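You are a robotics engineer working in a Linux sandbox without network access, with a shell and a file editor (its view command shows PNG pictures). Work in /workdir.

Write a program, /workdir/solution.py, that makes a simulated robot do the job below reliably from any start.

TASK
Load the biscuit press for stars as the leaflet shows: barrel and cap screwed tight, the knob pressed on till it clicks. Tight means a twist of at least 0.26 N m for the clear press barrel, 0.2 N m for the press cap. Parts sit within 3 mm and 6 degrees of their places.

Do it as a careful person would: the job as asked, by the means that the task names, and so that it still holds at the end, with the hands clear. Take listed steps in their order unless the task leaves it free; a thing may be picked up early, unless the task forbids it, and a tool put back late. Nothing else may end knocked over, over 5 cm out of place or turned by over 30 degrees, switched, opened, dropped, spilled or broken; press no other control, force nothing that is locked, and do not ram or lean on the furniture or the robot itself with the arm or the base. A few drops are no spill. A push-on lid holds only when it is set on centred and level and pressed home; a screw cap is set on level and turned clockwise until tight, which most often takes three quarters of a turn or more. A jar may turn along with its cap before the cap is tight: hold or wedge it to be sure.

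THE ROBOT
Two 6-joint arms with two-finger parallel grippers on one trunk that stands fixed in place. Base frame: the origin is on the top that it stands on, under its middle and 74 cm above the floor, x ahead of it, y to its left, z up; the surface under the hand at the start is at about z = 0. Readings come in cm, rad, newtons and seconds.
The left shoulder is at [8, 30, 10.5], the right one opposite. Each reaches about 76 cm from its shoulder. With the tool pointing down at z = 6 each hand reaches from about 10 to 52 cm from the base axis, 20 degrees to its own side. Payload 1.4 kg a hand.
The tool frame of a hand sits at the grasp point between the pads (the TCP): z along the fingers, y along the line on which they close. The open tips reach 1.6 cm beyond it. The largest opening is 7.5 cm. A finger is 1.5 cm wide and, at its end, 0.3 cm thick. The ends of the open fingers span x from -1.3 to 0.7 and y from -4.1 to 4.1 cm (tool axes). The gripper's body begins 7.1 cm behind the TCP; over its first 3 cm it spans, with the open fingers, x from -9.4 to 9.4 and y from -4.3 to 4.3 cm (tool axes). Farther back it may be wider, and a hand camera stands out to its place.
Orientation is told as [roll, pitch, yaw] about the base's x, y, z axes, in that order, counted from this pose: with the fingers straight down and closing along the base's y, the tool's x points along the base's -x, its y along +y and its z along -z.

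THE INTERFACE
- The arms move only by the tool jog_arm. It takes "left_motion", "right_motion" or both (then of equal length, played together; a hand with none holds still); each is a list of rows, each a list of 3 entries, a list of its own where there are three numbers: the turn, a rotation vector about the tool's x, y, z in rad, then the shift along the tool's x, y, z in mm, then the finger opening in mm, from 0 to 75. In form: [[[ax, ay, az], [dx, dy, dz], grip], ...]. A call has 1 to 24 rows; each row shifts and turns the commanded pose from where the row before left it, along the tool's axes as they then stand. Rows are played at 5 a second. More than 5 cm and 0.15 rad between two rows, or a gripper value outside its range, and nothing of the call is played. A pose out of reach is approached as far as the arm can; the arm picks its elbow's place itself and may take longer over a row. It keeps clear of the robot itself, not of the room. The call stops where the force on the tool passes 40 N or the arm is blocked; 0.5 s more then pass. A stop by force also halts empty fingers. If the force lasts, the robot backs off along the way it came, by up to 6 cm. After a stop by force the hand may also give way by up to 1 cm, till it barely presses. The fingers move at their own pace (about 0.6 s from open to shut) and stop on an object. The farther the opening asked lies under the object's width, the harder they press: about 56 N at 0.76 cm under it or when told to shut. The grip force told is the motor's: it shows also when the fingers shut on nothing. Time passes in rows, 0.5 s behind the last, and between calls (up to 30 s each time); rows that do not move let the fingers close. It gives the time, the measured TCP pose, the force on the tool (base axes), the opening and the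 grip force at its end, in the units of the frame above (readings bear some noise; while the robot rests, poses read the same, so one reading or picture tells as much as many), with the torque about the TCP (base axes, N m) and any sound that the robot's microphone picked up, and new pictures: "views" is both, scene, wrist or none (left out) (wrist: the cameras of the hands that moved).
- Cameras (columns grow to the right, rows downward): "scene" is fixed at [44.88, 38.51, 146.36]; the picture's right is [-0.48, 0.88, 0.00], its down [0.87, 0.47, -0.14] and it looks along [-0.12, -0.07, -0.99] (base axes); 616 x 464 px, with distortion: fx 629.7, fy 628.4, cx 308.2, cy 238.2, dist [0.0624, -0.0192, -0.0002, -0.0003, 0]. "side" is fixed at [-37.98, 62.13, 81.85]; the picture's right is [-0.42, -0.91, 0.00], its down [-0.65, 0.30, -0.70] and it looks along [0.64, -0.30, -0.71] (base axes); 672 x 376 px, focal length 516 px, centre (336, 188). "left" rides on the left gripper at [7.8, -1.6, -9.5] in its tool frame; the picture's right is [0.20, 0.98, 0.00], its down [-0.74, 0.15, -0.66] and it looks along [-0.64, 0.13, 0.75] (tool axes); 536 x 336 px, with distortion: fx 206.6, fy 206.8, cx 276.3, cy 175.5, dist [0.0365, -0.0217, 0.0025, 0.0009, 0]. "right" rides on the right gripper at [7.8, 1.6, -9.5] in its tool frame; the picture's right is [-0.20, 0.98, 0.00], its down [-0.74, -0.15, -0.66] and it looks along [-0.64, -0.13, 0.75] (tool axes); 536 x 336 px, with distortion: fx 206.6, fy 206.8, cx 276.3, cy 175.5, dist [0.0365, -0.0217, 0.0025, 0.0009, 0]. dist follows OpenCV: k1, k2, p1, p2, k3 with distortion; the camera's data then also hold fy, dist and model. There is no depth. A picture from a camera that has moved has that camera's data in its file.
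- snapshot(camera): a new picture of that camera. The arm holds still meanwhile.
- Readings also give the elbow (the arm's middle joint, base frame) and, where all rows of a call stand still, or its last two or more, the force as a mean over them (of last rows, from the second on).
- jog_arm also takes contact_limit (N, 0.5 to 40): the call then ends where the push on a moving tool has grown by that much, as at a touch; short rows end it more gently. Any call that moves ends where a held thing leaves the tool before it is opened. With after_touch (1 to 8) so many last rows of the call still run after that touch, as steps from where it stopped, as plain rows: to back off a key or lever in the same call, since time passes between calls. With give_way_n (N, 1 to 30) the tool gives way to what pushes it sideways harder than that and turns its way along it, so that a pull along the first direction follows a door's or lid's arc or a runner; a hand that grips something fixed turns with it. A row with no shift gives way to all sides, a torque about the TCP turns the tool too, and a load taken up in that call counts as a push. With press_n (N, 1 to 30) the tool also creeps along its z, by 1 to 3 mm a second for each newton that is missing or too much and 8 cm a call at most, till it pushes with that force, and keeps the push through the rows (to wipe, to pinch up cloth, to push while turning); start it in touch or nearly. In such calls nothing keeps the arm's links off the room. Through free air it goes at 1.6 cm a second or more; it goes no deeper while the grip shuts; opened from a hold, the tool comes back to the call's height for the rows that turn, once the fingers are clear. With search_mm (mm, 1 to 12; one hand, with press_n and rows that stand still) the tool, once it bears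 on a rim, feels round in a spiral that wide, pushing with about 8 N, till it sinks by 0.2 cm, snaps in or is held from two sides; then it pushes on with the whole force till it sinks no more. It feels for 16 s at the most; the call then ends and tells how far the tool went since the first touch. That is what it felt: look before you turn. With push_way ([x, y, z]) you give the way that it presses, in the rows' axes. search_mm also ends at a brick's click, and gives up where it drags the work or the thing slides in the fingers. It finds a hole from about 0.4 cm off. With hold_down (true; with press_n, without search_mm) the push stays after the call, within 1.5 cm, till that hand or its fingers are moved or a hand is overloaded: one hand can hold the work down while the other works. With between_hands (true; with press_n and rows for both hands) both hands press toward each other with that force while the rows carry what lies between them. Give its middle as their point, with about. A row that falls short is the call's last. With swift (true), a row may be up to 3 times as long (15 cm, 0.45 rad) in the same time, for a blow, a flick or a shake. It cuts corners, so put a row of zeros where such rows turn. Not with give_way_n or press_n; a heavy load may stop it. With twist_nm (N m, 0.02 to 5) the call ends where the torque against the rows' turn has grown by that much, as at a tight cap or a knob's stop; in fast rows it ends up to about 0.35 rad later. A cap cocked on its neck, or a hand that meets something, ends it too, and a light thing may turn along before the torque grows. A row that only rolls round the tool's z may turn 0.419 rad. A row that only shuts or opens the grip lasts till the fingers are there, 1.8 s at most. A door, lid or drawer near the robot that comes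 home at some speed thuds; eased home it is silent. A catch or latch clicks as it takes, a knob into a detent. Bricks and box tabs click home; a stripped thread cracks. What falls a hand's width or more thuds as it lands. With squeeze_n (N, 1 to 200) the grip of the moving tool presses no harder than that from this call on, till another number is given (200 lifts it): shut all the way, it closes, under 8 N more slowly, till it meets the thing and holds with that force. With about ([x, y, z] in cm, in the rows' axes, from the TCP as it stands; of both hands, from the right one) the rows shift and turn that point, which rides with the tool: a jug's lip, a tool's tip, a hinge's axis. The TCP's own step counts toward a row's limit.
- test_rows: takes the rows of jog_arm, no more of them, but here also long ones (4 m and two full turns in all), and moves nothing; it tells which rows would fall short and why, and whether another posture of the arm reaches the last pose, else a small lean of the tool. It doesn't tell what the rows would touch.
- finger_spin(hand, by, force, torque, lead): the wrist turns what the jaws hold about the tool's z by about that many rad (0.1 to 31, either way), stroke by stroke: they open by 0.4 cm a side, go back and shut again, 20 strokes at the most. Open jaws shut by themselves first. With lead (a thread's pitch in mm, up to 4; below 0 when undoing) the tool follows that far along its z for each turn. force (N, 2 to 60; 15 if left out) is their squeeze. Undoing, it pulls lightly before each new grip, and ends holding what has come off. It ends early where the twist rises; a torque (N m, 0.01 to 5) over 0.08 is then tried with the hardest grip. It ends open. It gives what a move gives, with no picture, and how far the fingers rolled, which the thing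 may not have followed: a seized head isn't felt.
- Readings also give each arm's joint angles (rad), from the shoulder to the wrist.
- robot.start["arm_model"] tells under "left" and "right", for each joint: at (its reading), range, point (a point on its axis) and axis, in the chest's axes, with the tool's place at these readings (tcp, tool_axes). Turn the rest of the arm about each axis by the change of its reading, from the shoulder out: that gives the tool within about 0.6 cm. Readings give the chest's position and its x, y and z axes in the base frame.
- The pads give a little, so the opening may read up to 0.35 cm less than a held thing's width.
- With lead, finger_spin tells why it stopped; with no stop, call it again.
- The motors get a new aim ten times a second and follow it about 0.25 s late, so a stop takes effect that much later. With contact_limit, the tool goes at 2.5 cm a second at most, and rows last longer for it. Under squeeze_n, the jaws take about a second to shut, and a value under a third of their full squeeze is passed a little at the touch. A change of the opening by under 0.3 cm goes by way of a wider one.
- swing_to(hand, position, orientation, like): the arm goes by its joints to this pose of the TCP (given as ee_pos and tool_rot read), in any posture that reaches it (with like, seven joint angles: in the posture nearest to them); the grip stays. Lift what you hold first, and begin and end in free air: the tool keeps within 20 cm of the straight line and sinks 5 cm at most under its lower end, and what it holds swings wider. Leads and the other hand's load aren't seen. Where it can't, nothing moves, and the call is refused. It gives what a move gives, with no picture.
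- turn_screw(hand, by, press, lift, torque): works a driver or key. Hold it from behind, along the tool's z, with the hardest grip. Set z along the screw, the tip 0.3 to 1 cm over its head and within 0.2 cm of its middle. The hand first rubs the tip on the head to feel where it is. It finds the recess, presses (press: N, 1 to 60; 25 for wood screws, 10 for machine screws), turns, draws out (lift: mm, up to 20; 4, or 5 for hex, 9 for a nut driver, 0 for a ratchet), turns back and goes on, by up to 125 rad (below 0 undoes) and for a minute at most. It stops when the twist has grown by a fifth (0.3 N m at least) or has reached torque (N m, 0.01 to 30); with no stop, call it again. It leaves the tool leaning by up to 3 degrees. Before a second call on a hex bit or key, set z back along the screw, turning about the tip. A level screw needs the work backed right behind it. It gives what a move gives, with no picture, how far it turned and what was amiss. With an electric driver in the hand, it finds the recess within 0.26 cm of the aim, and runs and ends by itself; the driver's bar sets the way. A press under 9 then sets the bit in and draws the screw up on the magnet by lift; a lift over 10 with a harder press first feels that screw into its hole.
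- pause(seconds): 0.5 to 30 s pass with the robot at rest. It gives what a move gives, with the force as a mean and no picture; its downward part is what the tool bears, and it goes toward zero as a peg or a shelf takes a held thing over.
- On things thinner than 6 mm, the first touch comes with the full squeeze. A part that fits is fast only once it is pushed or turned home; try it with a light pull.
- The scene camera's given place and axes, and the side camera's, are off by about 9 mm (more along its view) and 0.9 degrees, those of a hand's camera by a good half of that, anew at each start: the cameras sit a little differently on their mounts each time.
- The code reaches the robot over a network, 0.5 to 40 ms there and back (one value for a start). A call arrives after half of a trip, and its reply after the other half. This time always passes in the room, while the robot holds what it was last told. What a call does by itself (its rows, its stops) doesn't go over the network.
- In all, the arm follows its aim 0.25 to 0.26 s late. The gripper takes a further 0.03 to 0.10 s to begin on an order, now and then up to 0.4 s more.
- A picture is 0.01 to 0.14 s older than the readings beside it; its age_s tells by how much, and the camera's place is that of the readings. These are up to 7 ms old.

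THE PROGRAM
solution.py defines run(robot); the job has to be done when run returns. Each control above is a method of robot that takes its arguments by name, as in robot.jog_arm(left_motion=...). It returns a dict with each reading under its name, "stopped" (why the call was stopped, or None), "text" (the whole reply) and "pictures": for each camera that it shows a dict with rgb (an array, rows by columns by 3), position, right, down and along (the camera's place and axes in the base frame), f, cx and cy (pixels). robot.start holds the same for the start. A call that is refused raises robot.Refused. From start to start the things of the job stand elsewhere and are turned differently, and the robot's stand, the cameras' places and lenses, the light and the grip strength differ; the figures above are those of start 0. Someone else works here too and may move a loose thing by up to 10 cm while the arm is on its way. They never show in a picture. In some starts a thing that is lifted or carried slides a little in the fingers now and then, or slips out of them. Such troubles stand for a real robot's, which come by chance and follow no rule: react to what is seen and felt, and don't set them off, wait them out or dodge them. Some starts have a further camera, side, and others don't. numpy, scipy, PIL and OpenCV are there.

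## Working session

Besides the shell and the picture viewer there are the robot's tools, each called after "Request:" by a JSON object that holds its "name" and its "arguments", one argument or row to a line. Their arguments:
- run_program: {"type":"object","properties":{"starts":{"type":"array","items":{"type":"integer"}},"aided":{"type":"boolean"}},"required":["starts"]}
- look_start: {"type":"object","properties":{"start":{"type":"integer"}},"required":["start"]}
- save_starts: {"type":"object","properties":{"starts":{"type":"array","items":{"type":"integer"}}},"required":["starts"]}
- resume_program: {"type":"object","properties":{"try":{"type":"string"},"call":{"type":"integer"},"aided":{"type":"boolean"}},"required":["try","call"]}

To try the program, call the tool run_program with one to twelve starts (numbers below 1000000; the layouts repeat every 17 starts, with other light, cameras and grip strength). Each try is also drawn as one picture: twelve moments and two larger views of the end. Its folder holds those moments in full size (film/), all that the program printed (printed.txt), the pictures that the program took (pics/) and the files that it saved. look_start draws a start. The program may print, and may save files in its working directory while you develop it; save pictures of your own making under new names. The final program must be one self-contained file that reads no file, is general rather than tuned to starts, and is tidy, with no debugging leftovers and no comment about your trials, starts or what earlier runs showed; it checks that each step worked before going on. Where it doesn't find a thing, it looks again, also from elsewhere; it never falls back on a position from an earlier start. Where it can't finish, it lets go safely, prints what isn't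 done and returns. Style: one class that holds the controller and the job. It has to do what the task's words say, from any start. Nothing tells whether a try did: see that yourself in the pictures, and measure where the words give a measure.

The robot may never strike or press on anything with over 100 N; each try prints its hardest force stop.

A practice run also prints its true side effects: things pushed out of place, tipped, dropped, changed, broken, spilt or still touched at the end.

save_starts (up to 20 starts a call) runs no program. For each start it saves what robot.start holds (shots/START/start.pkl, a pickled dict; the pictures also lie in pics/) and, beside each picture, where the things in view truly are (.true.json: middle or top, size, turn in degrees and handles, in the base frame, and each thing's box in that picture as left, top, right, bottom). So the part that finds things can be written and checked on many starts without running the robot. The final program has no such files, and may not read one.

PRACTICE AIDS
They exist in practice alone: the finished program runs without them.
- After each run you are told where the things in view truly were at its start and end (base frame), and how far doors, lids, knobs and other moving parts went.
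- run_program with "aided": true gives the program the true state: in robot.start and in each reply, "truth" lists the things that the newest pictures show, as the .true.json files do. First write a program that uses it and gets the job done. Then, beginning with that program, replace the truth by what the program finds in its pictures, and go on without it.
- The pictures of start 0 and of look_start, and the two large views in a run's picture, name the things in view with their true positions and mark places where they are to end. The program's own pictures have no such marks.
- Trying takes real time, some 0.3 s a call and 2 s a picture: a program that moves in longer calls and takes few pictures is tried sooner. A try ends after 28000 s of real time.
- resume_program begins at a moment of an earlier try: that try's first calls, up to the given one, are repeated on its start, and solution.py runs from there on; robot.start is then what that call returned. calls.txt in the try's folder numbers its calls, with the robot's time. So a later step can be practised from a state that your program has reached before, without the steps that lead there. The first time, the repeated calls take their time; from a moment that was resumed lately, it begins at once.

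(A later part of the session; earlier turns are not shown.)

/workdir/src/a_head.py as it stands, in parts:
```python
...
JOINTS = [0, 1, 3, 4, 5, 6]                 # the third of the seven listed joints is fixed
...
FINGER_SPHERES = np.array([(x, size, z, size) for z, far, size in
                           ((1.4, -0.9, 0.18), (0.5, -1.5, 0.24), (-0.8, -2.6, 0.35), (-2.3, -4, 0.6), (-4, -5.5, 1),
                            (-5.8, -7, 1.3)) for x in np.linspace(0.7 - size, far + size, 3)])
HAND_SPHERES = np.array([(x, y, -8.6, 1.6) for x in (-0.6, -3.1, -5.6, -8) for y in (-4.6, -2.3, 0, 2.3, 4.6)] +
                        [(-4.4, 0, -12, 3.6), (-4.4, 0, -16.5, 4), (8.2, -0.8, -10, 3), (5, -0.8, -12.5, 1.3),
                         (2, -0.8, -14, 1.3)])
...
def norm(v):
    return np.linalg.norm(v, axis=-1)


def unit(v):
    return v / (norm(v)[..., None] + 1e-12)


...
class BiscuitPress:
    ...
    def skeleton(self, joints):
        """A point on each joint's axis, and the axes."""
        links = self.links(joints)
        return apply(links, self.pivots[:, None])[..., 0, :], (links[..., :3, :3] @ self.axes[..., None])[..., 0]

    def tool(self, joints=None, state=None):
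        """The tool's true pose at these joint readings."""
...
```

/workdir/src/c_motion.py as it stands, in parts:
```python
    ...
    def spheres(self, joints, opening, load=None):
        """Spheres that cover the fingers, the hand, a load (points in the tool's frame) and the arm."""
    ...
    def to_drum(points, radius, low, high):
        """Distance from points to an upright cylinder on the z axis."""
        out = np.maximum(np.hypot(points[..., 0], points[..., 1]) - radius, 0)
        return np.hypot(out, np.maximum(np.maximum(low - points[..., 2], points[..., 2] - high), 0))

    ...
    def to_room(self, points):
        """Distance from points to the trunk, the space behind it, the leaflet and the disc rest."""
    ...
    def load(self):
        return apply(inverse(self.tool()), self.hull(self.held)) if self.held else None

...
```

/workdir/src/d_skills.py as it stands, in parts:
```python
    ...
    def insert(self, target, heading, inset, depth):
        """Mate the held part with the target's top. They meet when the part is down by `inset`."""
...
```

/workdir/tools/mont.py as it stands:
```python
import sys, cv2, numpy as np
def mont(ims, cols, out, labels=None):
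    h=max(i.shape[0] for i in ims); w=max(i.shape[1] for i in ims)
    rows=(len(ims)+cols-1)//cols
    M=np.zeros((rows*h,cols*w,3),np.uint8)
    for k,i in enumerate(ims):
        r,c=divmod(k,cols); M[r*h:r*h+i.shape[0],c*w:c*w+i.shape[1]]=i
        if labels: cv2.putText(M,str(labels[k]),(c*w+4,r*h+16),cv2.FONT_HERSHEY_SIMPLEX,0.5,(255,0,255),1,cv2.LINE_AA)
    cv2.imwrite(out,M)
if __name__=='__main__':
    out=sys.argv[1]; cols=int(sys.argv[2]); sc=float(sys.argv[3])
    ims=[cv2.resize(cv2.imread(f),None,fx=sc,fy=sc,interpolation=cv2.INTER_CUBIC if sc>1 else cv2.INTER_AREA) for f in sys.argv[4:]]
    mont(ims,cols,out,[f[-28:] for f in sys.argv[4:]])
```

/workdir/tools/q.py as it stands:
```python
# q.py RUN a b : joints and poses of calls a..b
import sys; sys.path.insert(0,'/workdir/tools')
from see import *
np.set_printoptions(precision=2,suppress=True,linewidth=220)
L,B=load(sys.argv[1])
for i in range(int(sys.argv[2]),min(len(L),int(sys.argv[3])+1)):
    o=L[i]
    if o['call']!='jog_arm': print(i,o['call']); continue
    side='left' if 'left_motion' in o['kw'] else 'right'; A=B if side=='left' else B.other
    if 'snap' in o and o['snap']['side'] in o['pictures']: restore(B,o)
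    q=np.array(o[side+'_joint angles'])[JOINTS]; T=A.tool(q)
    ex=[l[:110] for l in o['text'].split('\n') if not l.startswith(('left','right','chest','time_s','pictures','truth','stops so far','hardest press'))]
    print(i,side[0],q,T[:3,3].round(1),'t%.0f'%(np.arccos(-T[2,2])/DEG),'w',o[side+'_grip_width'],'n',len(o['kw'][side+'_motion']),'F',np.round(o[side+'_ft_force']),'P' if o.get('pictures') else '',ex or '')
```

Request:
{"name": "run_program", "arguments": {
  "starts": [0,1,3,7],
  "aided": true
}}

```text
start 0: the program ran to its end; ended at 198 s after 111 calls; force stops 0; side effects: dp barrel is still touched; picture: runs/027_start0/film.png
truly, at the start (base frame, cm): press foot middle [26.4, 36.1, 1.6], turned 14.0 degrees; star disc middle [47.5, 19.7, 2.0], turned 177.0 degrees; sealing ring middle [48.4, 34.5, 2.0], turned 177.0 degrees; roll of chilled dough middle [34.8, 15.5, 4.5], turned -32.0 degrees; plunger middle [27.8, 16.4, 5.0], turned 177.0 degrees; brass stop sleeve middle [10.4, 14.2, 1.1], turned -22.0 degrees; clear press barrel middle [-5.9, 12.7, 2.5], turned 130.0 degrees; press cap middle [37.8, 39.5, 1.4], turned 106.0 degrees; palm knob middle [20.7, 12.6, 1.7], turned 85.0 degrees; clover disc middle [47.9, 27.1, 2.0], turned 177.0 degrees; disc rest middle [47.7, 23.4, 0.9], turned 87.0 degrees; ribbon disc middle [47.1, 12.3, 2.0], turned 177.0 degrees; dough dish middle [58.0, 15.5, 0.5], turned -180.0 degrees; leaflet middle [27.4, -7.1, 13.3], turned 177.0 degrees
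truly, at the end (base frame, cm): press foot middle [27.8, 31.2, 1.6], turned 13.0 degrees; star disc middle [27.7, 31.2, 1.8], turned -131.0 degrees; sealing ring middle [27.8, 31.2, 2.2], turned 129.0 degrees; roll of chilled dough middle [34.8, 15.5, 4.5], turned -32.0 degrees; plunger middle [27.8, 16.4, 5.0], turned 177.0 degrees; brass stop sleeve middle [10.4, 14.2, 1.1], turned -22.0 degrees; clear press barrel middle [39.5, 27.3, 18.4], turned -43.0 degrees; press cap middle [37.8, 39.5, 1.4], turned 106.0 degrees; palm knob middle [20.7, 12.6, 1.7], turned 85.0 degrees; clover disc middle [47.3, 27.2, 2.0], turned -180.0 degrees; disc rest middle [47.2, 23.6, 0.9], turned 91.0 degrees; ribbon disc middle [47.2, 12.4, 2.0], turned 179.0 degrees; dough dish middle [58.0, 15.5, 0.5], turned -180.0 degrees; leaflet middle [27.4, -7.1, 13.3], turned 177.0 degrees
Stopped because no room to set the barrel down. Not done: barrel, dough, plunger, cap, sleeve, knob.
Could not stand back because no room to set the barrel down.

start 1: the program ran to its end; ended at 719 s after 473 calls; force stops 0; side effects: none; picture: runs/027_start1/film.png
truly, at the start (base frame, cm): press foot middle [36.0, 27.3, 1.6], turned -130.0 degrees; star disc middle [50.0, 19.6, 2.0], turned 178.0 degrees; sealing ring middle [50.5, 34.3, 2.0], turned 178.0 degrees; roll of chilled dough middle [66.8, 1.9, 4.5], turned -164.0 degrees; plunger middle [24.8, 30.7, 5.0], turned -170.0 degrees; brass stop sleeve middle [33.3, 35.7, 1.1], turned -46.0 degrees; clear press barrel middle [21.7, 22.5, 5.5], turned -151.0 degrees; press cap middle [33.5, 8.9, 1.4], turned 53.0 degrees; palm knob middle [12.4, 18.6, 1.7], turned -52.0 degrees; clover disc middle [50.3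, 26.9, 2.0], turned 178.0 degrees; disc rest middle [50.2, 23.3, 0.9], turned 88.0 degrees; leaflet middle [39.8, -13.1, 13.3], turned -168.0 degrees; ribbon disc middle [49.8, 12.2, 2.0], turned 178.0 degrees; dough dish middle [63.0, 15.5, 0.5], turned -180.0 degrees
truly, at the end (base frame, cm): press foot middle [28.6, 19.3, 1.6], turned -153.0 degrees; star disc middle [28.7, 19.4, 1.8], turned -109.0 degrees; sealing ring middle [28.7, 19.3, 2.2], turned 153.0 degrees; roll of chilled dough middle [28.7, 19.4, 6.5], turned -110.0 degrees; plunger middle [28.7, 19.3, 15.9], turned -172.0 degrees; brass stop sleeve middle [28.6, 19.3, 16.1], turned -76.0 degrees; clear press barrel middle [28.6, 19.3, 7.9], turned -133.0 degrees; press cap middle [28.6, 19.3, 13.6], turned 138.0 degrees; palm knob middle [12.4, 18.6, 1.7], turned -52.0 degrees; copper kettle middle [-23.0, 6.5, 4.5], turned -165.0 degrees; ribbon disc middle [49.8, 12.2, 2.0], turned 178.0 degrees; disc rest middle [50.1, 23.3, 0.9], turned 88.0 degrees; clover disc middle [50.2, 27.0, 2.0], turned 178.0 degrees; leaflet middle [39.8, -13.1, 13.3], turned -168.0 degrees
Stopped because a place is out of reach. Not done: knob.

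start 3: the program ran to its end; ended at 479 s after 371 calls; force stops 0; side effects: none; picture: runs/027_start3/film.png
truly, at the start (base frame, cm): press foot middle [30.0, 12.9, 1.6], turned -160.0 degrees; star disc middle [50.6, 18.0, 2.0], turned 175.0 degrees; sealing ring middle [51.9, 32.7, 2.0], turned 175.0 degrees; roll of chilled dough middle [60.0, 32.7, 4.5], turned 75.0 degrees; plunger middle [18.0, 36.5, 5.0], turned 176.0 degrees; brass stop sleeve middle [15.1, 22.8, 1.1], turned -166.0 degrees; clear press barrel middle [35.5, 30.4, 5.5], turned -6.0 degrees; press cap middle [7.6, 16.1, 1.4], turned 8.0 degrees; palm knob middle [21.6, 28.2, 1.7], turned -177.0 degrees; clover disc middle [51.2, 25.4, 2.0], turned 175.0 degrees; disc rest middle [50.9, 21.7, 0.9], turned 85.0 degrees; leaflet middle [44.6, -9.7, 13.3], turned -170.0 degrees; ribbon disc middle [49.9, 10.6, 2.0], turned 175.0 degrees; dough dish middle [63.0, 15.5, 0.5], turned -180.0 degrees
truly, at the end (base frame, cm): press foot middle [30.2, 18.5, 1.6], turned -159.0 degrees; star disc middle [30.2, 18.5, 1.8], turned -137.0 degrees; sealing ring middle [30.2, 18.4, 2.2], turned 16.0 degrees; roll of chilled dough middle [30.3, 18.5, 6.5], turned 43.0 degrees; plunger middle [30.1, 18.5, 15.9], turned 34.0 degrees; brass stop sleeve middle [15.1, 22.8, 1.1], turned -166.0 degrees; clear press barrel middle [30.2, 18.5, 7.9], turned -53.0 degrees; press cap middle [7.6, 16.1, 1.4], turned 8.0 degrees; palm knob middle [21.6, 28.2, 1.7], turned -177.0 degrees; copper kettle middle [-23.0, 6.5, 4.5], turned -165.0 degrees; leaflet middle [44.6, -9.7, 13.3], turned -170.0 degrees; ribbon disc middle [49.9, 10.6, 2.0], turned 175.0 degrees; disc rest middle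 [50.9, 21.7, 0.9], turned 85.0 degrees
Stopped because the fingers did not get hold of the cap. Not done: cap, sleeve, knob.

start 7: the program ran to its end; ended at 1526 s after 511 calls; force stops 0; side effects: none; picture: runs/027_start7/film.png
truly, at the start (base frame, cm): press foot middle [60.4, 31.2, 1.6], turned -154.0 degrees; star disc middle [47.2, 17.9, 2.0], turned 179.0 degrees; sealing ring middle [47.6, 32.7, 2.0], turned 179.0 degrees; roll of chilled dough middle [58.9, 1.6, 4.5], turned -88.0 degrees; plunger middle [32.4, 20.4, 5.0], turned -56.0 degrees; brass stop sleeve middle [31.4, 26.6, 1.1], turned -21.0 degrees; clear press barrel middle [26.2, 3.1, 5.5], turned -21.0 degrees; press cap middle [23.4, 30.7, 1.4], turned 152.0 degrees; palm knob middle [24.2, 21.1, 1.7], turned -82.0 degrees; clover disc middle [47.4, 25.3, 2.0], turned 179.0 degrees; leaflet middle [39.0, -16.0, 13.3], turned 169.0 degrees; disc rest middle [47.3, 21.6, 0.9], turned 89.0 degrees; ribbon disc middle [47.0, 10.5, 2.0], turned 179.0 degrees; dough dish middle [58.0, 10.5, 0.5], turned -180.0 degrees
truly, at the end (base frame, cm): press foot middle [23.2, 7.4, 1.6], turned 171.0 degrees; star disc middle [23.0, 7.3, 1.8], turned -143.0 degrees; sealing ring middle [23.1, 7.3, 2.2], turned 81.0 degrees; roll of chilled dough middle [58.9, 1.6, 4.5], turned -88.0 degrees; plunger middle [32.4, 20.3, 5.0], turned -56.0 degrees; brass stop sleeve middle [31.4, 26.6, 1.1], turned -21.0 degrees; clear press barrel middle [23.2, 7.4, 8.5], turned -13.0 degrees; press cap middle [23.4, 30.7, 1.4], turned 152.0 degrees; palm knob middle [24.2, 21.1, 1.7], turned -82.0 degrees; ribbon disc middle [47.0, 10.5, 2.0], turned 179.0 degrees; leaflet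 middle [38.3, -17.7, 13.3], turned 173.0 degrees; disc rest middle [47.3, 21.6, 0.9], turned 89.0 degrees; clover disc middle [47.4, 25.3, 2.0], turned 179.0 degrees; dough dish middle [58.0, 10.5, 0.5], turned -180.0 degrees
Stopped because no clear way for the arm. Not done: barrel, dough, plunger, cap, sleeve, knob.
```

```bash
cd /workdir; grep -v "^\[1[0-9]\] find" runs/027_start0/dev.txt | cut -c1-230 | tail -32; echo; grep -v "^\[1[0-9]\] find" runs/027_start1/dev.txt | cut -c1-230 | tail -62
```

```text
[20] find barrel 0.38 [-5.08 14.3   2.52] [-5.9, 12.7, 2.5]
== foot after call 25 t=65.7
[32] picked F=[-0 1 -1] w=5.87 | foot [26.5 36.1 4.1] t0 d[0.16 0.36 0.01] t0.4 ev0.56
[36] put F=[-0 -1 4] w=5.87
== star disc after call 38 t=98.4
[51] picked F=[-0 -0 1] w=4.82 | star [47.6 19.7 4.1] t0 d[0.15 -0.09 0.02] t1.6 ev0.70 | foot [27.8 31.2 1.6] t0 d[-0.01 0.27 -0.00] t0.0
[53] aside F=[0 -0 -0] w=4.82 | star [30.7 31.4 6.1] t1 d[0.06 0.25 -0.06] t0.4 ev0.84 | foot [27.8 31.2 1.6] t0 d[0.01 0.26 -0.00] t0.0 ev0.69
[59] lined F=[1 1 0] w=4.82 | star [27.9 31.1 4.3] t2 d[0.05 0.32 0.00] t1.6 ev0.94 | foot [27.8 31.2 1.6] t0 d[0.01 0.25 0.00] t0.0 ev0.69
[63] left F=[-0 -0 -1] w=6.43 | star [27.7 31.2 1.8] t0 d[0.14 0.22 -0.05] t0.1 ev0.84 | foot [27.8 31.2 1.6] t0 d[0.01 0.24 -0.00] t0.0 ev0.74
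== ring after call 63 t=125.2
[77] JUMP clover disc 0.07 0.69 F=[-1 -0 -1] w=4.87 | ring [47.2 34.6 4.5] t2 d[0.06 0.12 0.08] t0.3 ev0.88 | foot [27.8 31.2 1.6] t0 d[0.00 0.23 -0.00] t0.0
[77] picked F=[-1 -0 -1] w=4.87 | ring [47.2 34.6 4.5] t2 d[0.17 0.08 0.07] t1.8 ev0.85 | foot [27.8 31.2 1.6] t0 d[-0.00 0.23 -0.00] t0.0
[79] aside F=[1 0 1] w=4.87 | ring [30.4 31.1 5.9] t1 d[-0.04 0.24 0.04] t0.2 ev0.90 | foot [27.8 31.2 1.6] t0 d[-0.03 0.23 -0.00] t0.0 ev0.76
[86] lined F=[1 0 0] w=4.87 | ring [27.9 31.1 4.3] t2 d[-0.04 0.30 0.05] t2.2 ev0.84 | foot [27.8 31.2 1.6] t0 d[-0.03 0.23 -0.00] t0.0 ev0.67
[90] left F=[-0 -1 -0] w=6.49 | ring [27.8 31.2 2.2] t0 d[0.01 0.27 0.06] t0.6 ev0.73 | foot [27.8 31.2 1.6] t0 d[-0.02 0.22 -0.00] t0.0 ev0.73
== barrel after call 90 t=153.4
[101] picked F=[-0 -0 -2] w=4.87 | barr [-5.8 12.8 4.8] t90 d[-0.16 0.48 0.27] t91.5 ev0.34 | foot [27.8 31.2 1.6] t0 d[-0.02 0.22 -0.00] t0.0
[101] FAILED no room to set the barrel down F=[-0 -0 -2] w=4.87 | barr [-5.8 12.8 4.8] t90 d[-0.16 0.48 0.27] t91.5 ev0.34 | foot [27.8 31.2 1.6] t0 d[-0.02 0.22 -0.00] t0.0
[102] find foot 0.00  [27.8, 31.2, 1.6]
[107] find foot 0.67 [27.79 31.45  1.6 ] [27.8, 31.2, 1.6]
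[107] FAILED no room to set the barrel down F=[-2 0 -1] w=4.88 | barr [40.0 27.0 17.3] t78 d[0.03 0.31 0.36] t104.5 ev0.32 | foot [27.8 31.2 1.6] t0 d[-0.01 0.25 -0.00] t0.0 ev0.67
[108] find foot 0.60 [27.87 31.43  1.6 ] [27.8, 31.2, 1.6]
[108] FAILED no room to set the barrel down F=[-0 -0 -1] w=4.88 | barr [39.9 27.1 17.6] t78 d[-0.02 0.18 0.27] t103.8 ev0.41 | foot [27.8 31.2 1.6] t0 d[0.07 0.23 -0.00] t0.0 ev0.69
[109] find foot 0.63 [27.83 31.46  1.6 ] [27.8, 31.2, 1.6]
[109] FAILED no room to set the barrel down F=[-1 -1 -1] w=4.88 | barr [39.7 27.1 17.8] t79 d[-0.01 0.27 0.24] t103.2 ev0.40 | foot [27.8 31.2 1.6] t0 d[0.03 0.26 -0.00] t0.0 ev0.70
[110] find foot 0.61 [27.87 31.41  1.6 ] [27.8, 31.2, 1.6]
[110] FAILED no room to set the barrel down F=[-1 -1 -1] w=4.88 | barr [39.6 27.3 18.1] t79 d[0.00 0.14 0.19] t102.8 ev0.39 | foot [27.8 31.2 1.6] t0 d[0.07 0.21 -0.00] t0.0 ev0.69
[111] find foot 0.62 [27.86 31.37  1.6 ] [27.8, 31.2, 1.6]
[111] FAILED no room to set the barrel down F=[-2 0 -3] w=4.88 | barr [39.5 27.3 18.4] t79 d[-0.01 0.13 0.18] t102.5 ev0.38 | foot [27.8 31.2 1.6] t0 d[0.06 0.17 -0.00] t0.0 ev0.69

[175] twists [0.22 0.28 0.34 0.5  0.38 0.64 0.74] F=[2 -1 0] w=5.01
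[178] twisted F=[2 -1 0] w=5.01 | foot [30.7 18.5 20.6] t30 d[-0.22 -0.54 0.16] t31.2 ev0.61
[182] put F=[-0 1 3] w=5.01
== dough after call 184 t=311.7
[193] picked F=[-2 0 -1] w=3.63 | doug [66.3 2.2 6.4] t1 d[-0.45 -0.05 0.23] t3.9 ev0.67 | foot [23.0 9.6 1.6] t0 d[-0.02 0.07 0.00] t0.0
[197] put F=[-2 0 3] w=3.63
[205] picked F=[0 -1 -3] w=3.69 | doug [34.2 23.2 6.6] t1 d[-0.03 -0.02 0.02] t0.1 ev0.86 | foot [23.0 9.6 1.6] t0 d[0.00 0.06 -0.00] t0.0
[207] aside F=[0 1 -2] w=3.69 | doug [24.9 7.5 20.2] t1 d[-0.10 0.12 -0.01] t0.4 ev0.70 | foot [23.0 9.6 1.6] t0 d[0.03 0.08 0.00] t0.0
[214] lined F=[0 -0 0] w=3.69 | doug [23.1 9.7 18.2] t0 d[-0.22 0.16 0.00] t1.6 ev0.67 | foot [23.0 9.6 1.6] t0 d[-0.01 0.10 0.00] t0.0
[216] down 1.41 F=[0 -1 -2] w=3.69 | doug [23.1 9.6 16.5] t2 d[-0.18 0.15 0.03] t0.2 ev0.69 | foot [23.0 9.6 1.6] t0 d[-0.02 0.10 0.01] t0.0
[217] in F=[1 -1 -1] w=3.69 | doug [22.9 9.5 11.3] t2 d[-0.19 0.24 0.08] t0.1 ev0.68 | foot [23.0 9.6 1.6] t0 d[-0.01 0.09 0.00] t0.0 ev0.67
[219] left F=[0 -0 -0] w=5.31 | doug [23.2 9.5 6.5] t0 d[-0.16 0.16 0.00] t0.0 | foot [23.1 9.6 1.6] t0 d[-0.06 0.06 0.00] t0.0 ev0.63
== plunger after call 219 t=361.0
[227] picked F=[-1 -1 -1] w=0.91 | plun [24.6 30.7 7.0] t1 d[0.07 0.07 0.11] t1.0 ev0.31 | foot [23.1 9.6 1.6] t0 d[-0.06 0.05 0.00] t0.0
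[229] aside F=[-0 0 -1] w=0.91 | plun [24.8 7.5 20.4] t0 d[-0.12 0.09 0.19] t0.1 ev0.60 | foot [23.1 9.6 1.6] t0 d[-0.03 0.10 0.00] t0.0
[251] lined F=[-1 1 -2] w=0.91 | plun [23.0 9.7 18.4] t1 d[-0.09 0.11 0.18] t2.0 ev0.55 | foot [23.1 9.6 1.6] t0 d[-0.06 0.10 0.00] t0.0
[253] down 1.24 F=[-1 -0 -0] w=0.91 | plun [23.0 9.6 17.0] t1 d[-0.06 0.12 0.15] t0.2 ev0.50 | foot [23.1 9.6 1.6] t0 d[-0.06 0.10 0.00] t0.0
[254] in F=[-0 -1 0] w=0.91 | plun [23.1 9.6 16.0] t1 d[-0.08 0.17 0.15] t0.5 ev0.61 | foot [23.1 9.6 1.6] t0 d[-0.07 0.10 0.01] t0.0 ev0.49
[256] left F=[-0 1 0] w=2.49 | plun [23.1 9.7 15.9] t0 d[-0.02 0.04 0.08] t0.2 ev0.37 | foot [23.1 9.6 1.6] t0 d[-0.07 0.11 0.00] t0.0
== cap after call 256 t=398.8
[267] picked F=[-0 1 -1] w=5.77 | cap [33.5 8.9 3.9] t0 d[0.10 -0.06 0.01] t0.5 ev0.66 | foot [23.1 9.6 1.6] t0 d[-0.11 0.12 0.01] t0.0
[269] aside F=[-0 0 -2] w=5.77 | cap [25.0 7.6 24.7] t0 d[-0.10 0.04 0.09] t0.4 ev0.63 | foot [23.1 9.6 1.6] t0 d[-0.21 0.15 0.01] t0.0
[277] lined F=[0 -0 0] w=5.77 | cap [23.0 9.8 21.3] t1 d[-0.09 0.09 0.09] t1.9 ev0.61 | foot [23.1 9.6 1.6] t0 d[-0.13 0.12 0.00] t0.0
[279] down 2.46 F=[0 -1 1] w=5.77 | cap [23.1 9.6 19.8] t0 d[-0.05 0.11 0.03] t0.6 ev0.61 | foot [23.1 9.6 1.6] t0 d[-0.11 0.10 0.00] t0.0
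[286] lined F=[0 -2 -0] w=5.77 | cap [23.0 9.7 15.3] t1 d[-0.12 0.08 0.08] t1.6 ev0.62 | foot [23.1 9.6 1.6] t0 d[-0.10 0.09 0.00] t0.0 ev0.62
[288] down 0.55 F=[-0 -0 3] w=5.77 | cap [23.1 9.6 14.2] t0 d[-0.11 0.09 0.07] t0.3 ev0.58 | foot [23.1 9.6 1.6] t0 d[-0.09 0.08 0.00] t0.0 ev0.62
== cap_on after call 288 t=431.7
[290] turned 1.8 F=[0 1 10] w=5.77
[301] turned 3.5 F=[1 2 10] w=5.8
[313] turned 3.5 F=[0 1 11] w=5.83
[324] turned 3.6 F=[-1 1 10] w=5.82
[337] turned 3.6 F=[-1 2 10] w=5.79
[348] turned 3.8 F=[1 1 10] w=5.84
== cap_screwed after call 349 t=543.4
[352] lifted F=[1 -0 -4] w=5.84 | cap [23.2 9.9 15.1] t1 d[0.08 -0.00 0.23] t1.5 ev0.60 | foot [23.5 9.7 3.1] t1 d[0.01 -0.01 0.09] t1.5 ev0.60
[353] there F=[-0 -1 -4] w=5.84 | foot [29.8 18.7 19.5] t28 d[-0.10 0.14 0.08] t28.3 ev0.65
[358] holding F=[0 -0 0] w=5.87 R
[370] twists [0.18 0.16 0.22 0.27 0.26 0.29 0.29 0.35 0.37 0.54 0.58] F=[1 0 -2] w=5.84
[373] twisted F=[1 0 -2] w=5.84 | foot [28.9 19.2 18.6] t26 d[0.52 -0.32 0.49] t27.6 ev0.54
[377] put F=[0 1 4] w=5.84
== sleeve after call 379 t=585.1
[387] picked F=[0 -0 -1] w=1.91 | slee [33.2 35.6 3.6] t0 d[0.25 0.10 -0.06] t0.4 ev0.65 | foot [28.6 19.3 1.6] t0 d[0.05 0.01 0.00] t0.0
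[389] aside F=[-0 0 -0] w=1.91 | slee [31.4 18.2 24.6] t0 d[-0.04 0.06 0.06] t1.5 ev0.69 | foot [28.6 19.3 1.6] t0 d[0.03 0.01 0.00] t0.0
[396] lined F=[-0 0 0] w=1.91 | slee [28.6 19.4 22.4] t0 d[-0.10 0.10 0.12] t2.4 ev0.59 | foot [28.6 19.3 1.6] t0 d[0.05 -0.01 0.00] t0.0
[398] down 0.18 F=[1 -0 6] w=1.91 | slee [29.0 19.2 21.7] t1 d[-0.05 0.10 0.13] t3.3 ev0.63 | foot [28.6 19.3 1.6] t0 d[0.05 -0.01 0.00] t0.0
[403] lined F=[1 0 1] w=1.91 | slee [28.6 19.4 22.5] t1 d[-0.14 0.11 0.05] t1.4 ev0.66 | foot [28.6 19.3 1.6] t0 d[0.05 -0.01 0.00] t0.0
[405] down 1.08 F=[1 1 -0] w=1.91 | slee [28.7 19.3 20.8] t2 d[-0.05 0.05 0.14] t0.8 ev0.57 | foot [28.6 19.3 1.6] t0 d[0.05 -0.00 0.00] t0.0
[406] in F=[0 0 2] w=1.91 | slee [28.7 19.3 16.2] t2 d[-0.06 0.01 0.05] t0.5 ev0.14 | foot [28.6 19.3 1.6] t0 d[0.05 0.00 0.00] t0.0 ev0.50
[408] left F=[-0 1 -1] w=3.48 | slee [28.6 19.3 16.1] t0 d[0.06 -0.02 -0.01] t0.0 ev0.11 | foot [28.6 19.3 1.6] t0 d[0.06 -0.02 0.00] t0.0
== knob after call 408 t=619.9
   test_rows: left hand would fall short: row 7 (row 7: the arm would meet the robot's body; short by 1.6 cm and 0.035 rad; no clear posture reaches the last pose from here; it does with the tool turned by [0.209, 0.105, 0.105] ra
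[430] FAILED the fingers did not get hold of the knob F=[0 0 0] w=0.01
[432] find foot 0.39 [ 26.15 -10.3    3.63] [28.6, 19.3, 1.6]
[436] find foot 0.23 [25.8  -9.11  3.62] [28.6, 19.3, 1.6]
[440] find foot 0.46 [28.65 19.35  1.59] [28.6, 19.3, 1.6]
[440] find knob 0.00  [12.4, 18.6, 1.7]
[444] find knob 0.61 [12.43 18.74  1.69] [12.4, 18.6, 1.7]
[467] FAILED the fingers did not get hold of the knob F=[-0 -0 1] w=0.0
[468] FAILED a place is out of reach F=[-1 -0 -0] w=1.58
[469] FAILED a place is out of reach F=[0 -1 -1] w=3.21
[470] FAILED a place is out of reach F=[0 0 -1] w=4.8
[471] FAILED a place is out of reach F=[-1 1 0] w=6.4
```

```bash
cd /workdir; ls -la --time-style=full-iso runs/027_start*/{dev.txt,film.png,ck_foot.pkl} | awk '{print $7,$9}'; python3 tools/q.py runs/027_start1 408 432 | cut -c1-260; python3 - <<'E'
import pickle
L=pickle.load(open('/workdir/runs/027_start1/log.pkl','rb'))
for i in (409,410,411,412,413): print(i,L[i]['call'],[l for l in L[i]['text'].split('\n') if not l.startswith(('left_','right','chest','time_s','pictures','truth','stops so far','hardest press'))])
E
```

```text
21:57:29.583054678 runs/027_start0/ck_foot.pkl
22:01:31.662146993 runs/027_start0/dev.txt
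00:00:00.000000000 runs/027_start0/film.png
21:56:04.526160968 runs/027_start1/ck_foot.pkl
22:16:56.994107462 runs/027_start1/dev.txt
00:00:00.000000000 runs/027_start1/film.png
21:51:36.648164570 runs/027_start3/ck_foot.pkl
22:04:53.386296449 runs/027_start3/dev.txt
00:00:00.000000000 runs/027_start3/film.png
21:51:46.020449218 runs/027_start7/ck_foot.pkl
23:14:53.029958962 runs/027_start7/dev.txt
00:00:00.000000000 runs/027_start7/film.png
408 l [ 0.47 -0.24  1.58  1.33  1.6   0.06] [28.4 19.4 23.4] t24 w 3.48 n 6 F [-0.  1. -1.] P 
409 test_rows
410 test_rows
411 l [ 0.85 -0.56  2.42  1.31  1.09 -1.84] [12.8 18.7  7.1] t26 w 6.67 n 22 F [ 0. -1.  0.] P 
412 l [ 0.84 -0.55  2.46  1.26  1.09 -1.85] [12.9 18.7  6. ] t26 w 6.67 n 3 F [-0.  0.  1.] P 
413 snapshot
414 l [ 0.84 -0.55  2.46  1.26  1.09 -1.85] [13.  18.7  5.9] t26 w 6.67 n 1 F [-0. -0.  0.]  
415 l [ 0.84 -0.55  2.46  1.26  1.09 -1.85] [13.  18.7  5.9] t26 w 6.67 n 1 F [ 1. -0.  1.]  
416 l [ 0.84 -0.55  2.46  1.26  1.09 -1.85] [13.  18.7  5.9] t26 w 6.67 n 1 F [0. 0. 1.]  
417 l [ 0.84 -0.55  2.46  1.26  1.09 -1.85] [13.  18.7  5.9] t26 w 6.67 n 1 F [-1.  1.  1.]  
418 l [ 0.84 -0.55  2.46  1.26  1.09 -1.85] [13.  18.7  5.9] t26 w 6.67 n 1 F [-0. -0.  0.]  
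419 l [ 0.84 -0.55  2.46  1.26  1.09 -1.85] [13.  18.7  5.9] t26 w 6.67 n 1 F [ 0. -0.  1.]  
420 l [ 0.84 -0.55  2.46  1.26  1.09 -1.85] [13.  18.7  5.9] t26 w 6.67 n 1 F [ 0. -0.  1.]  
421 l [ 0.84 -0.55  2.46  1.26  1.09 -1.85] [13.  18.7  5.9] t26 w 6.67 n 5 F [0. 1. 0.] P 
422 snapshot
423 l [ 0.84 -0.55  2.46  1.26  1.09 -1.85] [13.  18.7  5.9] t26 w 6.67 n 2 F [ 0. -1.  1.]  
424 l [ 0.84 -0.55  2.46  1.26  1.09 -1.85] [13.  18.7  5.9] t26 w 6.67 n 2 F [ 1. -0.  0.]  
425 l [ 0.84 -0.55  2.46  1.26  1.09 -1.85] [13.  18.7  5.9] t26 w 6.67 n 2 F [0. 0. 1.]  
426 l [ 0.84 -0.55  2.46  1.26  1.09 -1.85] [13.  18.7  5.9] t26 w 6.67 n 2 F [-1. -2.  0.]  
427 l [ 0.84 -0.55  2.46  1.26  1.09 -1.85] [13.  18.7  5.9] t26 w 6.67 n 2 F [ 1. -0.  1.]  
428 l [ 0.84 -0.55  2.46  1.26  1.09 -1.85] [13.  18.7  5.9] t26 w 6.67 n 2 F [0. 0. 1.]  
429 l [ 0.84 -0.55  2.46  1.26  1.09 -1.85] [13.  18.7  5.9] t26 w 6.67 n 2 F [ 0. -0.  1.]  
430 l [ 0.84 -0.54  2.46  1.26  1.1  -1.86] [13.  18.8  5.8] t26 w 0.01 n 1 F [0. 0. 0.]  
431 l [ 0.84 -0.54  2.46  1.26  1.1  -1.86] [13.  18.8  5.8] t26 w 1.6 n 1 F [-0. -0.  0.]  
432 l [ 0.73 -0.78  2.21  1.5   1.04 -1.98] [13.2 18.8 15.1] t30 w 1.6 n 9 F [0. 0. 0.] P 
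409 test_rows ["left hand would fall short: row 7 (row 7: the arm would meet the robot's body; short by 1.6 cm and 0.035 rad; no clear posture reaches the last pose from here; it does with the tool turned by [0.209, 0.105, 0.105] rad about the base axes)"]
410 test_rows ['every row is in reach']
411 jog_arm ["left joints allow a turn about the tool's z of: [0.175, -1.222]"]
412 jog_arm ["left hand out of reach, approached as far as the arm can: row 2 (row 2: the arm would meet the robot's body; short by 0.5 cm and 0.0 rad)", "left joints allow a turn about the tool's z of: [0.175, -1.222]"]
413 snapshot ['taken']
```

```bash
cd /workdir; grep -v "^\[1[0-9]\] find" runs/027_start3/dev.txt | cut -c1-200 | tail -32; echo; grep -v "^\[1[0-9]\] find" runs/027_start7/dev.txt | cut -c1-200 | head -70
```

```text
[168] put F=[-1 -1 5] w=5.03
== dough after call 170 t=290.5
[179] picked F=[-1 0 -1] w=3.7 | doug [59.5 32.7 7.3] t0 d[0.03 -0.08 -0.05] t0.3 ev0.85 | foot [30.2 18.5 1.6] t0 d[0.18 -0.15 0.00] t0.0
[181] aside F=[2 0 0] w=3.7 | doug [32.6 17.7 19.8] t2 d[0.18 -0.08 -0.00] t0.8 ev0.65 | foot [30.2 18.5 1.6] t0 d[0.10 -0.13 0.00] t0.0
[204] lined F=[1 0 -1] w=3.7 | doug [30.1 18.4 18.1] t1 d[0.13 -0.12 -0.06] t1.9 ev0.73 | foot [30.2 18.5 1.6] t0 d[0.10 -0.14 0.01] t0.0
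[206] down 1.18 F=[-1 0 -1] w=3.7 | doug [30.1 18.4 16.7] t2 d[0.09 -0.17 0.03] t0.3 ev0.69 | foot [30.2 18.5 1.6] t0 d[0.10 -0.13 0.01] t0.0
[207] in F=[2 -1 0] w=3.7 | doug [30.2 18.6 11.3] t2 d[0.04 -0.14 -0.03] t0.4 ev0.66 | foot [30.2 18.5 1.6] t0 d[0.11 -0.13 0.01] t0.0 ev0.64
[209] left F=[-1 0 -1] w=5.28 | doug [30.4 18.5 6.5] t0 d[-0.14 -0.16 0.01] t0.0 | foot [30.2 18.5 1.6] t0 d[0.06 -0.16 0.01] t0.0
== plunger after call 209 t=330.0
[215] picked F=[-0 0 -1] w=0.92 | plun [18.2 36.4 7.3] t1 d[0.15 -0.31 0.02] t0.6 ev0.65 | foot [30.2 18.5 1.6] t0 d[0.06 -0.16 0.00] t0.0
[217] aside F=[-1 1 -2] w=0.92 | plun [33.0 17.3 20.9] t0 d[0.27 -0.19 0.06] t0.6 ev0.80 | foot [30.2 18.5 1.6] t0 d[0.16 -0.16 0.01] t0.0
[234] lined F=[0 1 -1] w=0.92 | plun [29.9 18.6 18.8] t1 d[0.24 -0.15 -0.03] t1.7 ev0.86 | foot [30.2 18.5 1.6] t0 d[0.11 -0.15 0.01] t0.0 ev0.51
[236] down 1.29 F=[1 -1 -0] w=0.92 | plun [30.1 18.5 17.1] t0 d[0.25 -0.12 -0.03] t0.4 ev0.78 | foot [30.2 18.5 1.6] t0 d[0.10 -0.16 0.01] t0.0 ev0.58
[237] in F=[1 -1 0] w=0.91 | plun [30.1 18.5 16.0] t0 d[0.23 -0.15 0.02] t0.4 ev0.74 | foot [30.2 18.5 1.6] t0 d[0.10 -0.15 0.01] t0.0 ev0.60
[239] left F=[-2 0 -1] w=2.47 | plun [30.1 18.5 15.9] t0 d[0.13 -0.14 -0.07] t2.2 ev0.44 | foot [30.2 18.5 1.6] t0 d[0.09 -0.14 0.01] t0.0
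== cap after call 239 t=366.3
[260] FAILED the fingers did not get hold of the cap F=[-0 0 0] w=0.0
[262] find foot 0.51 [30.58 18.13  1.6 ] [30.2, 18.5, 1.6]
[262] find cap 0.75 [ 7.86 15.63  1.37] [7.6, 16.1, 1.4]
[283] FAILED the fingers did not get hold of the cap F=[-0 -0 -0] w=0.0
[285] find foot 0.52 [30.61 18.18  1.6 ] [30.2, 18.5, 1.6]
[285] find cap 0.77 [ 7.86 15.66  1.37] [7.6, 16.1, 1.4]
[306] FAILED the fingers did not get hold of the cap F=[0 0 -1] w=0.0
[308] find foot 0.52 [30.52 18.21  1.6 ] [30.2, 18.5, 1.6]
[308] find cap 0.76 [ 7.84 15.62  1.37] [7.6, 16.1, 1.4]
[323] FAILED the fingers did not get hold of the cap F=[-0 0 1] w=0.0
[325] find foot 0.51 [30.51 18.1   1.6 ] [30.2, 18.5, 1.6]
[325] find cap 0.76 [ 7.8  15.54  1.37] [7.6, 16.1, 1.4]
[346] FAILED the fingers did not get hold of the cap F=[-0 1 -1] w=0.0
[348] find foot 0.51 [30.57 18.24  1.6 ] [30.2, 18.5, 1.6]
[348] find cap 0.75 [ 7.85 15.64  1.37] [7.6, 16.1, 1.4]
[369] FAILED the fingers did not get hold of the cap F=[0 -1 -0] w=0.0

== foot after call 21 t=30.4
[27] picked F=[-2 0 -1] w=5.96 | foot [60.0 31.1 3.3] t1 d[0.16 -0.14 0.05] t1.1 ev0.62
[31] put F=[0 -0 2] w=5.96
== star disc after call 33 t=89.0
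[40] picked F=[1 0 -1] w=4.85 | star [47.1 17.9 4.1] t1 d[0.03 -0.19 -0.23] t3.3 ev0.70 | foot [35.8 31.9 1.6] t0 d[0.12 0.19 -0.00] t0.0
[42] aside F=[-1 -0 0] w=4.85 | star [38.7 32.0 6.0] t3 d[0.20 0.14 -0.21] t1.4 ev0.76 | foot [35.8 31.9 1.6] t0 d[0.07 0.21 -0.00] t0.0 ev0.74
[49] lined F=[0 -1 0] w=4.85 | star [35.9 31.9 4.8] t1 d[0.11 0.18 -0.12] t1.2 ev0.90 | foot [35.8 31.9 1.6] t0 d[0.08 0.21 -0.00] t0.0 ev0.68
[53] left F=[-1 0 -1] w=6.46 | star [35.7 32.0 1.8] t0 d[0.21 0.17 -0.07] t1.0 ev0.83 | foot [35.8 31.9 1.6] t0 d[0.09 0.22 -0.00] t0.0 ev0.75
== ring after call 53 t=115.5
[66] picked F=[0 0 -2] w=4.84 | ring [47.5 32.6 4.2] t0 d[0.09 0.05 0.03] t0.1 ev0.90 | foot [35.8 31.9 1.6] t0 d[0.08 0.21 -0.01] t0.0 ev0.74
[68] aside F=[2 -0 0] w=4.84 | ring [38.6 32.1 5.8] t1 d[0.05 0.12 0.10] t0.4 ev0.91 | foot [35.8 31.9 1.6] t0 d[0.06 0.22 -0.01] t0.0 ev0.69
[77] lined F=[-1 -0 -1] w=4.84 | ring [35.9 32.0 4.2] t1 d[0.07 0.14 0.08] t1.6 ev0.84 | foot [35.8 31.9 1.6] t0 d[0.07 0.20 -0.01] t0.0 ev0.65
[83] left F=[2 1 1] w=6.47 | ring [35.8 31.9 2.2] t0 d[0.06 0.20 0.06] t0.8 ev0.70 | foot [35.8 31.9 1.6] t0 d[0.07 0.22 -0.01] t0.0 ev0.74
== barrel after call 83 t=145.6
[92] picked F=[1 -1 -2] w=5.04 | barr [26.2 3.1 7.8] t0 d[-0.36 0.19 -0.03] t0.4 ev0.57 | foot [35.8 31.9 1.6] t0 d[0.07 0.22 -0.01] t0.0
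[94] aside F=[1 -1 -2] w=5.04 | barr [38.7 32.2 10.8] t1 d[0.05 0.19 0.05] t0.5 ev0.47 | foot [35.8 31.9 1.6] t0 d[0.09 0.23 -0.01] t0.0 ev0.72
[99] lined F=[1 -0 -1] w=5.04 | barr [35.9 31.9 9.2] t1 d[0.00 0.20 0.03] t0.9 ev0.58 | foot [35.8 31.9 1.6] t0 d[0.06 0.21 -0.01] t0.0 ev0.68
[101] down 0.08 F=[1 -0 3] w=5.05 | barr [35.8 31.9 8.5] t0 d[-0.03 0.16 0.11] t0.7 ev0.56 | foot [35.8 31.9 1.6] t0 d[0.06 0.20 -0.01] t0.0 ev0.59
[113] JUMP foot 0.32 0.61 F=[0 -0 -1] w=5.05 | barr [35.9 31.9 9.0] t1 d[-0.00 0.22 0.04] t1.1 ev0.57 | foot [36.0 31.9 2.1] t1 d[-0.13 0.20 -0.51] t0.0 ev0.31
[129] lined F=[1 0 -0] w=5.05 | barr [36.3 32.1 9.0] t2 d[-0.05 0.10 0.11] t1.7 ev0.60 | foot [36.5 32.0 2.1] t2 d[-0.16 0.16 -0.51] t0.0 ev0.35
[131] down 0.06 F=[-1 0 4] w=5.05 | barr [36.3 32.0 8.5] t0 d[-0.05 0.20 0.14] t0.6 ev0.58 | foot [36.3 32.0 1.6] t0 d[0.05 0.17 -0.01] t0.0 ev0.66
[143] JUMP foot 0.31 0.56 F=[1 -0 -2] w=5.05 | barr [36.5 32.0 9.1] t1 d[-0.10 0.17 0.15] t1.1 ev0.56 | foot [36.6 32.1 2.2] t1 d[-0.23 0.07 -0.61] t0.0 ev0.33
[151] JUMP foot 0.33 0.56 F=[0 0 -1] w=5.05 | barr [37.0 32.0 9.2] t2 d[-0.13 0.18 0.08] t1.9 ev0.54 | foot [37.2 32.1 2.3] t2 d[-0.31 0.18 -0.71] t0.0 ev0.56
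[151] lined F=[0 0 -1] w=5.05 | barr [37.0 32.0 9.2] t2 d[-0.14 0.19 0.08] t1.9 ev0.57 | foot [37.2 32.1 2.3] t2 d[0.27 0.23 -0.70] t0.0 ev0.53
[153] down 0.04 F=[-1 -0 1] w=5.05 | barr [37.5 32.1 8.5] t0 d[-0.08 0.21 0.15] t0.6 ev0.56 | foot [37.5 32.1 1.6] t0 d[-0.00 0.22 -0.01] t0.0 ev0.67
[163] lined F=[1 -0 -2] w=5.05 | barr [37.7 32.1 9.1] t1 d[-0.10 0.21 0.09] t1.0 ev0.52 | foot [37.8 32.2 2.2] t1 d[-0.22 0.13 -0.61] t0.0 ev0.31
[165] down 0.02 F=[0 -0 2] w=5.05 | barr [37.7 32.1 8.5] t0 d[-0.20 0.19 0.18] t0.5 ev0.51 | foot [37.7 32.1 1.6] t0 d[-0.10 0.22 -0.01] t0.0 ev0.65
[173] lined F=[1 -1 -2] w=5.05 | barr [37.7 32.1 9.0] t0 d[-0.06 0.19 0.15] t0.6 ev0.51 | foot [37.8 32.1 2.1] t0 d[-0.19 0.22 -0.51] t0.0 ev0.39
[175] down 0.04 F=[1 -0 3] w=5.05 | barr [37.7 32.2 8.5] t0 d[-0.15 0.12 0.15] t0.9 ev0.51 | foot [37.7 32.2 1.6] t0 d[-0.07 0.12 -0.01] t0.0 ev0.62
[175] FAILED the barrel does not fit on the foot F=[1 -0 3] w=5.05 | barr [37.7 32.2 8.5] t0 d[-0.15 0.12 0.15] t0.9 ev0.51 | foot [37.7 32.2 1.6] t0 d[-0.07 0.12 -0.01] t0.0 ev0.62
[176] find foot 0.28 [38.91 35.62  3.3 ] [38.1, 32.2, 12.2]
[180] find foot 0.00  [31.3, 54.9, 13.5]
[184] find foot 0.31 [51.66 17.69  3.29] [46.5, 47.8, 13.6]
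[188] find foot 0.00  [52.6, 0.3, 13.4]
[192] find foot 0.30 [46.54 19.87  3.3 ] [54.6, 37.4, 13.5]
[196] find foot 0.29 [44.56 16.88  3.29] [47.5, 33.5, 12.8]
[200] find foot 0.28 [59.04 32.18  3.3 ] [44.0, 60.9, 13.7]
[204] find foot 0.00  [52.7, 18.1, 12.7]
[208] find foot 0.27 [42.9  18.63  3.3 ] [36.8, 35.6, 13.5]
[212] find foot 0.31 [46.63 19.63  3.3 ] [56.5, 31.4, 13.4]
[217] find foot 0.23 [45.06 41.32  3.29] [29.6, 50.3, 13.6]
[221] find foot 0.26 [30.    1.84  3.3 ] [35.8, 19.3, 13.5]
[225] find foot 0.00  [11.5, -5.0, 13.0]
[229] find foot 0.19 [55.59  2.91  3.3 ] [49.2, 8.4, 12.8]
[233] find foot 0.15 [62.18 31.28  3.3 ] [53.8, 32.7, 13.0]
[237] find foot 0.20 [46.78 17.55  3.3 ] [52.2, 12.2, 13.6]
[241] find foot 0.27 [14.19 -7.21  3.3 ] [26.9, 6.0, 13.5]
[242] FAILED no clear way for the arm F=[0 0 -2] w=5.03
[243] find foot 0.32 [32.16  2.05  3.3 ] [26.3, 6.2, 13.4]
[248] find foot 0.00  [50.7, 6.1, 13.0]
[253] find foot 0.24 [38.39 12.28  3.3 ] [31.6, 15.9, 13.0]
[257] find foot 0.28 [52.94  5.35  3.29] [54.8, 37.5, 13.4]
[261] find foot 0.00  [60.2, 21.1, 13.3]
[265] find foot 0.26 [55.92 30.83  3.3 ] [43.9, 60.8, 13.5]
[269] find foot 0.00  [52.3, 17.0, 13.0]
[273] find foot 0.26 [43.6  37.82  3.3 ] [36.8, 35.7, 13.5]
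[277] find foot 0.00  [49.0, 55.5, 13.0]
[281] find foot 0.19 [41.2 38.8  3.3] [29.5, 50.2, 13.6]
[285] find foot 0.25 [32.07  0.04  3.29] [35.7, 19.3, 13.4]
[289] find foot 0.22 [45.53 18.9   3.29] [49.5, 8.3, 12.6]
[293] find foot 0.15 [62.64 31.26  3.3 ] [54.0, 32.6, 12.8]
[297] find foot 0.22 [60.12  9.67  3.3 ] [52.1, 12.1, 13.4]
[301] find foot 0.29 [14.54 -7.14  3.3 ] [26.9, 5.9, 13.5]
[302] FAILED no clear way for the arm F=[-0 0 -3] w=5.03
[303] find foot 0.23 [31.66 -1.78  3.29] [26.4, 6.0, 13.7]
[308] find foot 0.25 [38.51 12.34  3.3 ] [31.7, 16.0, 13.0]
[312] find foot 0.34 [49.58  5.09  3.29] [54.7, 37.5, 13.3]
[316] find foot 0.00  [39.7, -5.0, 13.1]
[320] find foot 0.26 [55.72 30.28  3.3 ] [44.1, 60.7, 13.7]
[324] find foot 0.00  [52.3, 16.6, 13.0]
```

```bash
cd /workdir; cat > /tmp/s1.py <<'E'
import sys; sys.path.insert(0,'/workdir/tools')
from see import *
np.set_printoptions(precision=2,suppress=True,linewidth=220)
for run in ('027_start1','027_start3'):
    L,B=load('runs/'+run); prev=None
    for i,o in enumerate(L):
        if 'meet the robot' in o['text'] and o['call']=='jog_arm':
            q=np.array(o['left_joint angles'])[JOINTS]
            if prev is not None and np.abs(q-prev).max()<0.03: continue
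            prev=q; c,r=B.spheres(q,o['left_grip_width']); n=2*len(FINGER_SPHERES)+len(HAND_SPHERES)
            sh,el=B.skeleton(q)[0][1:3]; up=unit(el-sh); own=c[:n]-sh; al=np.clip(own@up,0,26)[:,None]
            g1=norm(own-al*up)-4-r[:n]; g2=B.to_drum(c[:n]-B.base,5,0,14)-r[:n]; g3=B.to_room(c)-r
            print(run,i,q,B.tool(q)[:3,3],'upper',g1.min().round(1),g1.argmin(),'base',g2.min().round(1),g2.argmin(),c[g2.argmin()],'room',g3.min().round(1),g3.argmin(),[l[50:170] for l in o['text'].split('\n') if 'meet' in l])
print(2*len(FINGER_SPHERES),len(HAND_SPHERES))
E
python3 /tmp/s1.py; python3 tools/see.py runs/027_start3 1.2 2 242,260 0,0,536,336
```

```text
027_start1 412 [ 0.84 -0.55  2.46  1.26  1.09 -1.85] [12.25 17.11  6.34] upper 2.1 33 base 2.4 41 [10.75 22.47 14.93] room 11.0 14 ["rm can: row 2 (row 2: the arm would meet the robot's body; short by 0.5 cm and 0.0 rad)"]
027_start1 447 [ 1.41 -0.5   2.37  1.4   1.96  1.92] [10.43 17.44  7.98] upper 2.2 13 base 2.3 16 [ 8.82 21.96 14.47] room 4.5 58 ["rm can: row 4 (row 4: the arm would meet the robot's body; short by 1.0 cm and 0.017 rad)"]
027_start3 242 [ 1.66 -0.68  2.52  1.02  1.82  0.94] [ 5.27 15.    6.21] upper 2.6 40 base 2.7 40 [ 6.8  20.69 14.01] room 4.3 71 ["rm can: row 2 (row 2: the arm would meet the robot's body; short by 0.5 cm and 0.0 rad)"]
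027_start3 311 [ 1.67 -0.69  2.49  1.07  1.82  0.94] [ 5.28 15.49  6.92] upper 2.5 15 base 2.4 40 [ 6.79 21.07 14.79] room 4.5 71 ["rm can: row 1 (row 1: the arm would meet the robot's body; short by 0.7 cm and 0.017 rad)"]
027_start3 314 [ 1.66 -0.57  2.49  1.02  1.82  0.93] [ 5.35 15.04  5.48] upper 3.1 40 base 3.5 40 [ 6.79 19.97 13.8 ] room 2.7 71 ["rm can: row 1 (row 1: the arm would meet the robot's body; short by 0.7 cm and 0.017 rad)"]
027_start3 328 [ 1.67 -0.67  2.52  1.01  1.83  0.94] [ 5.28 14.95  5.89] upper 2.6 40 base 2.9 40 [ 6.73 20.56 13.76] room 4.0 71 ["rm can: row 2 (row 2: the arm would meet the robot's body; short by 0.5 cm and 0.0 rad)"]
36 25
```

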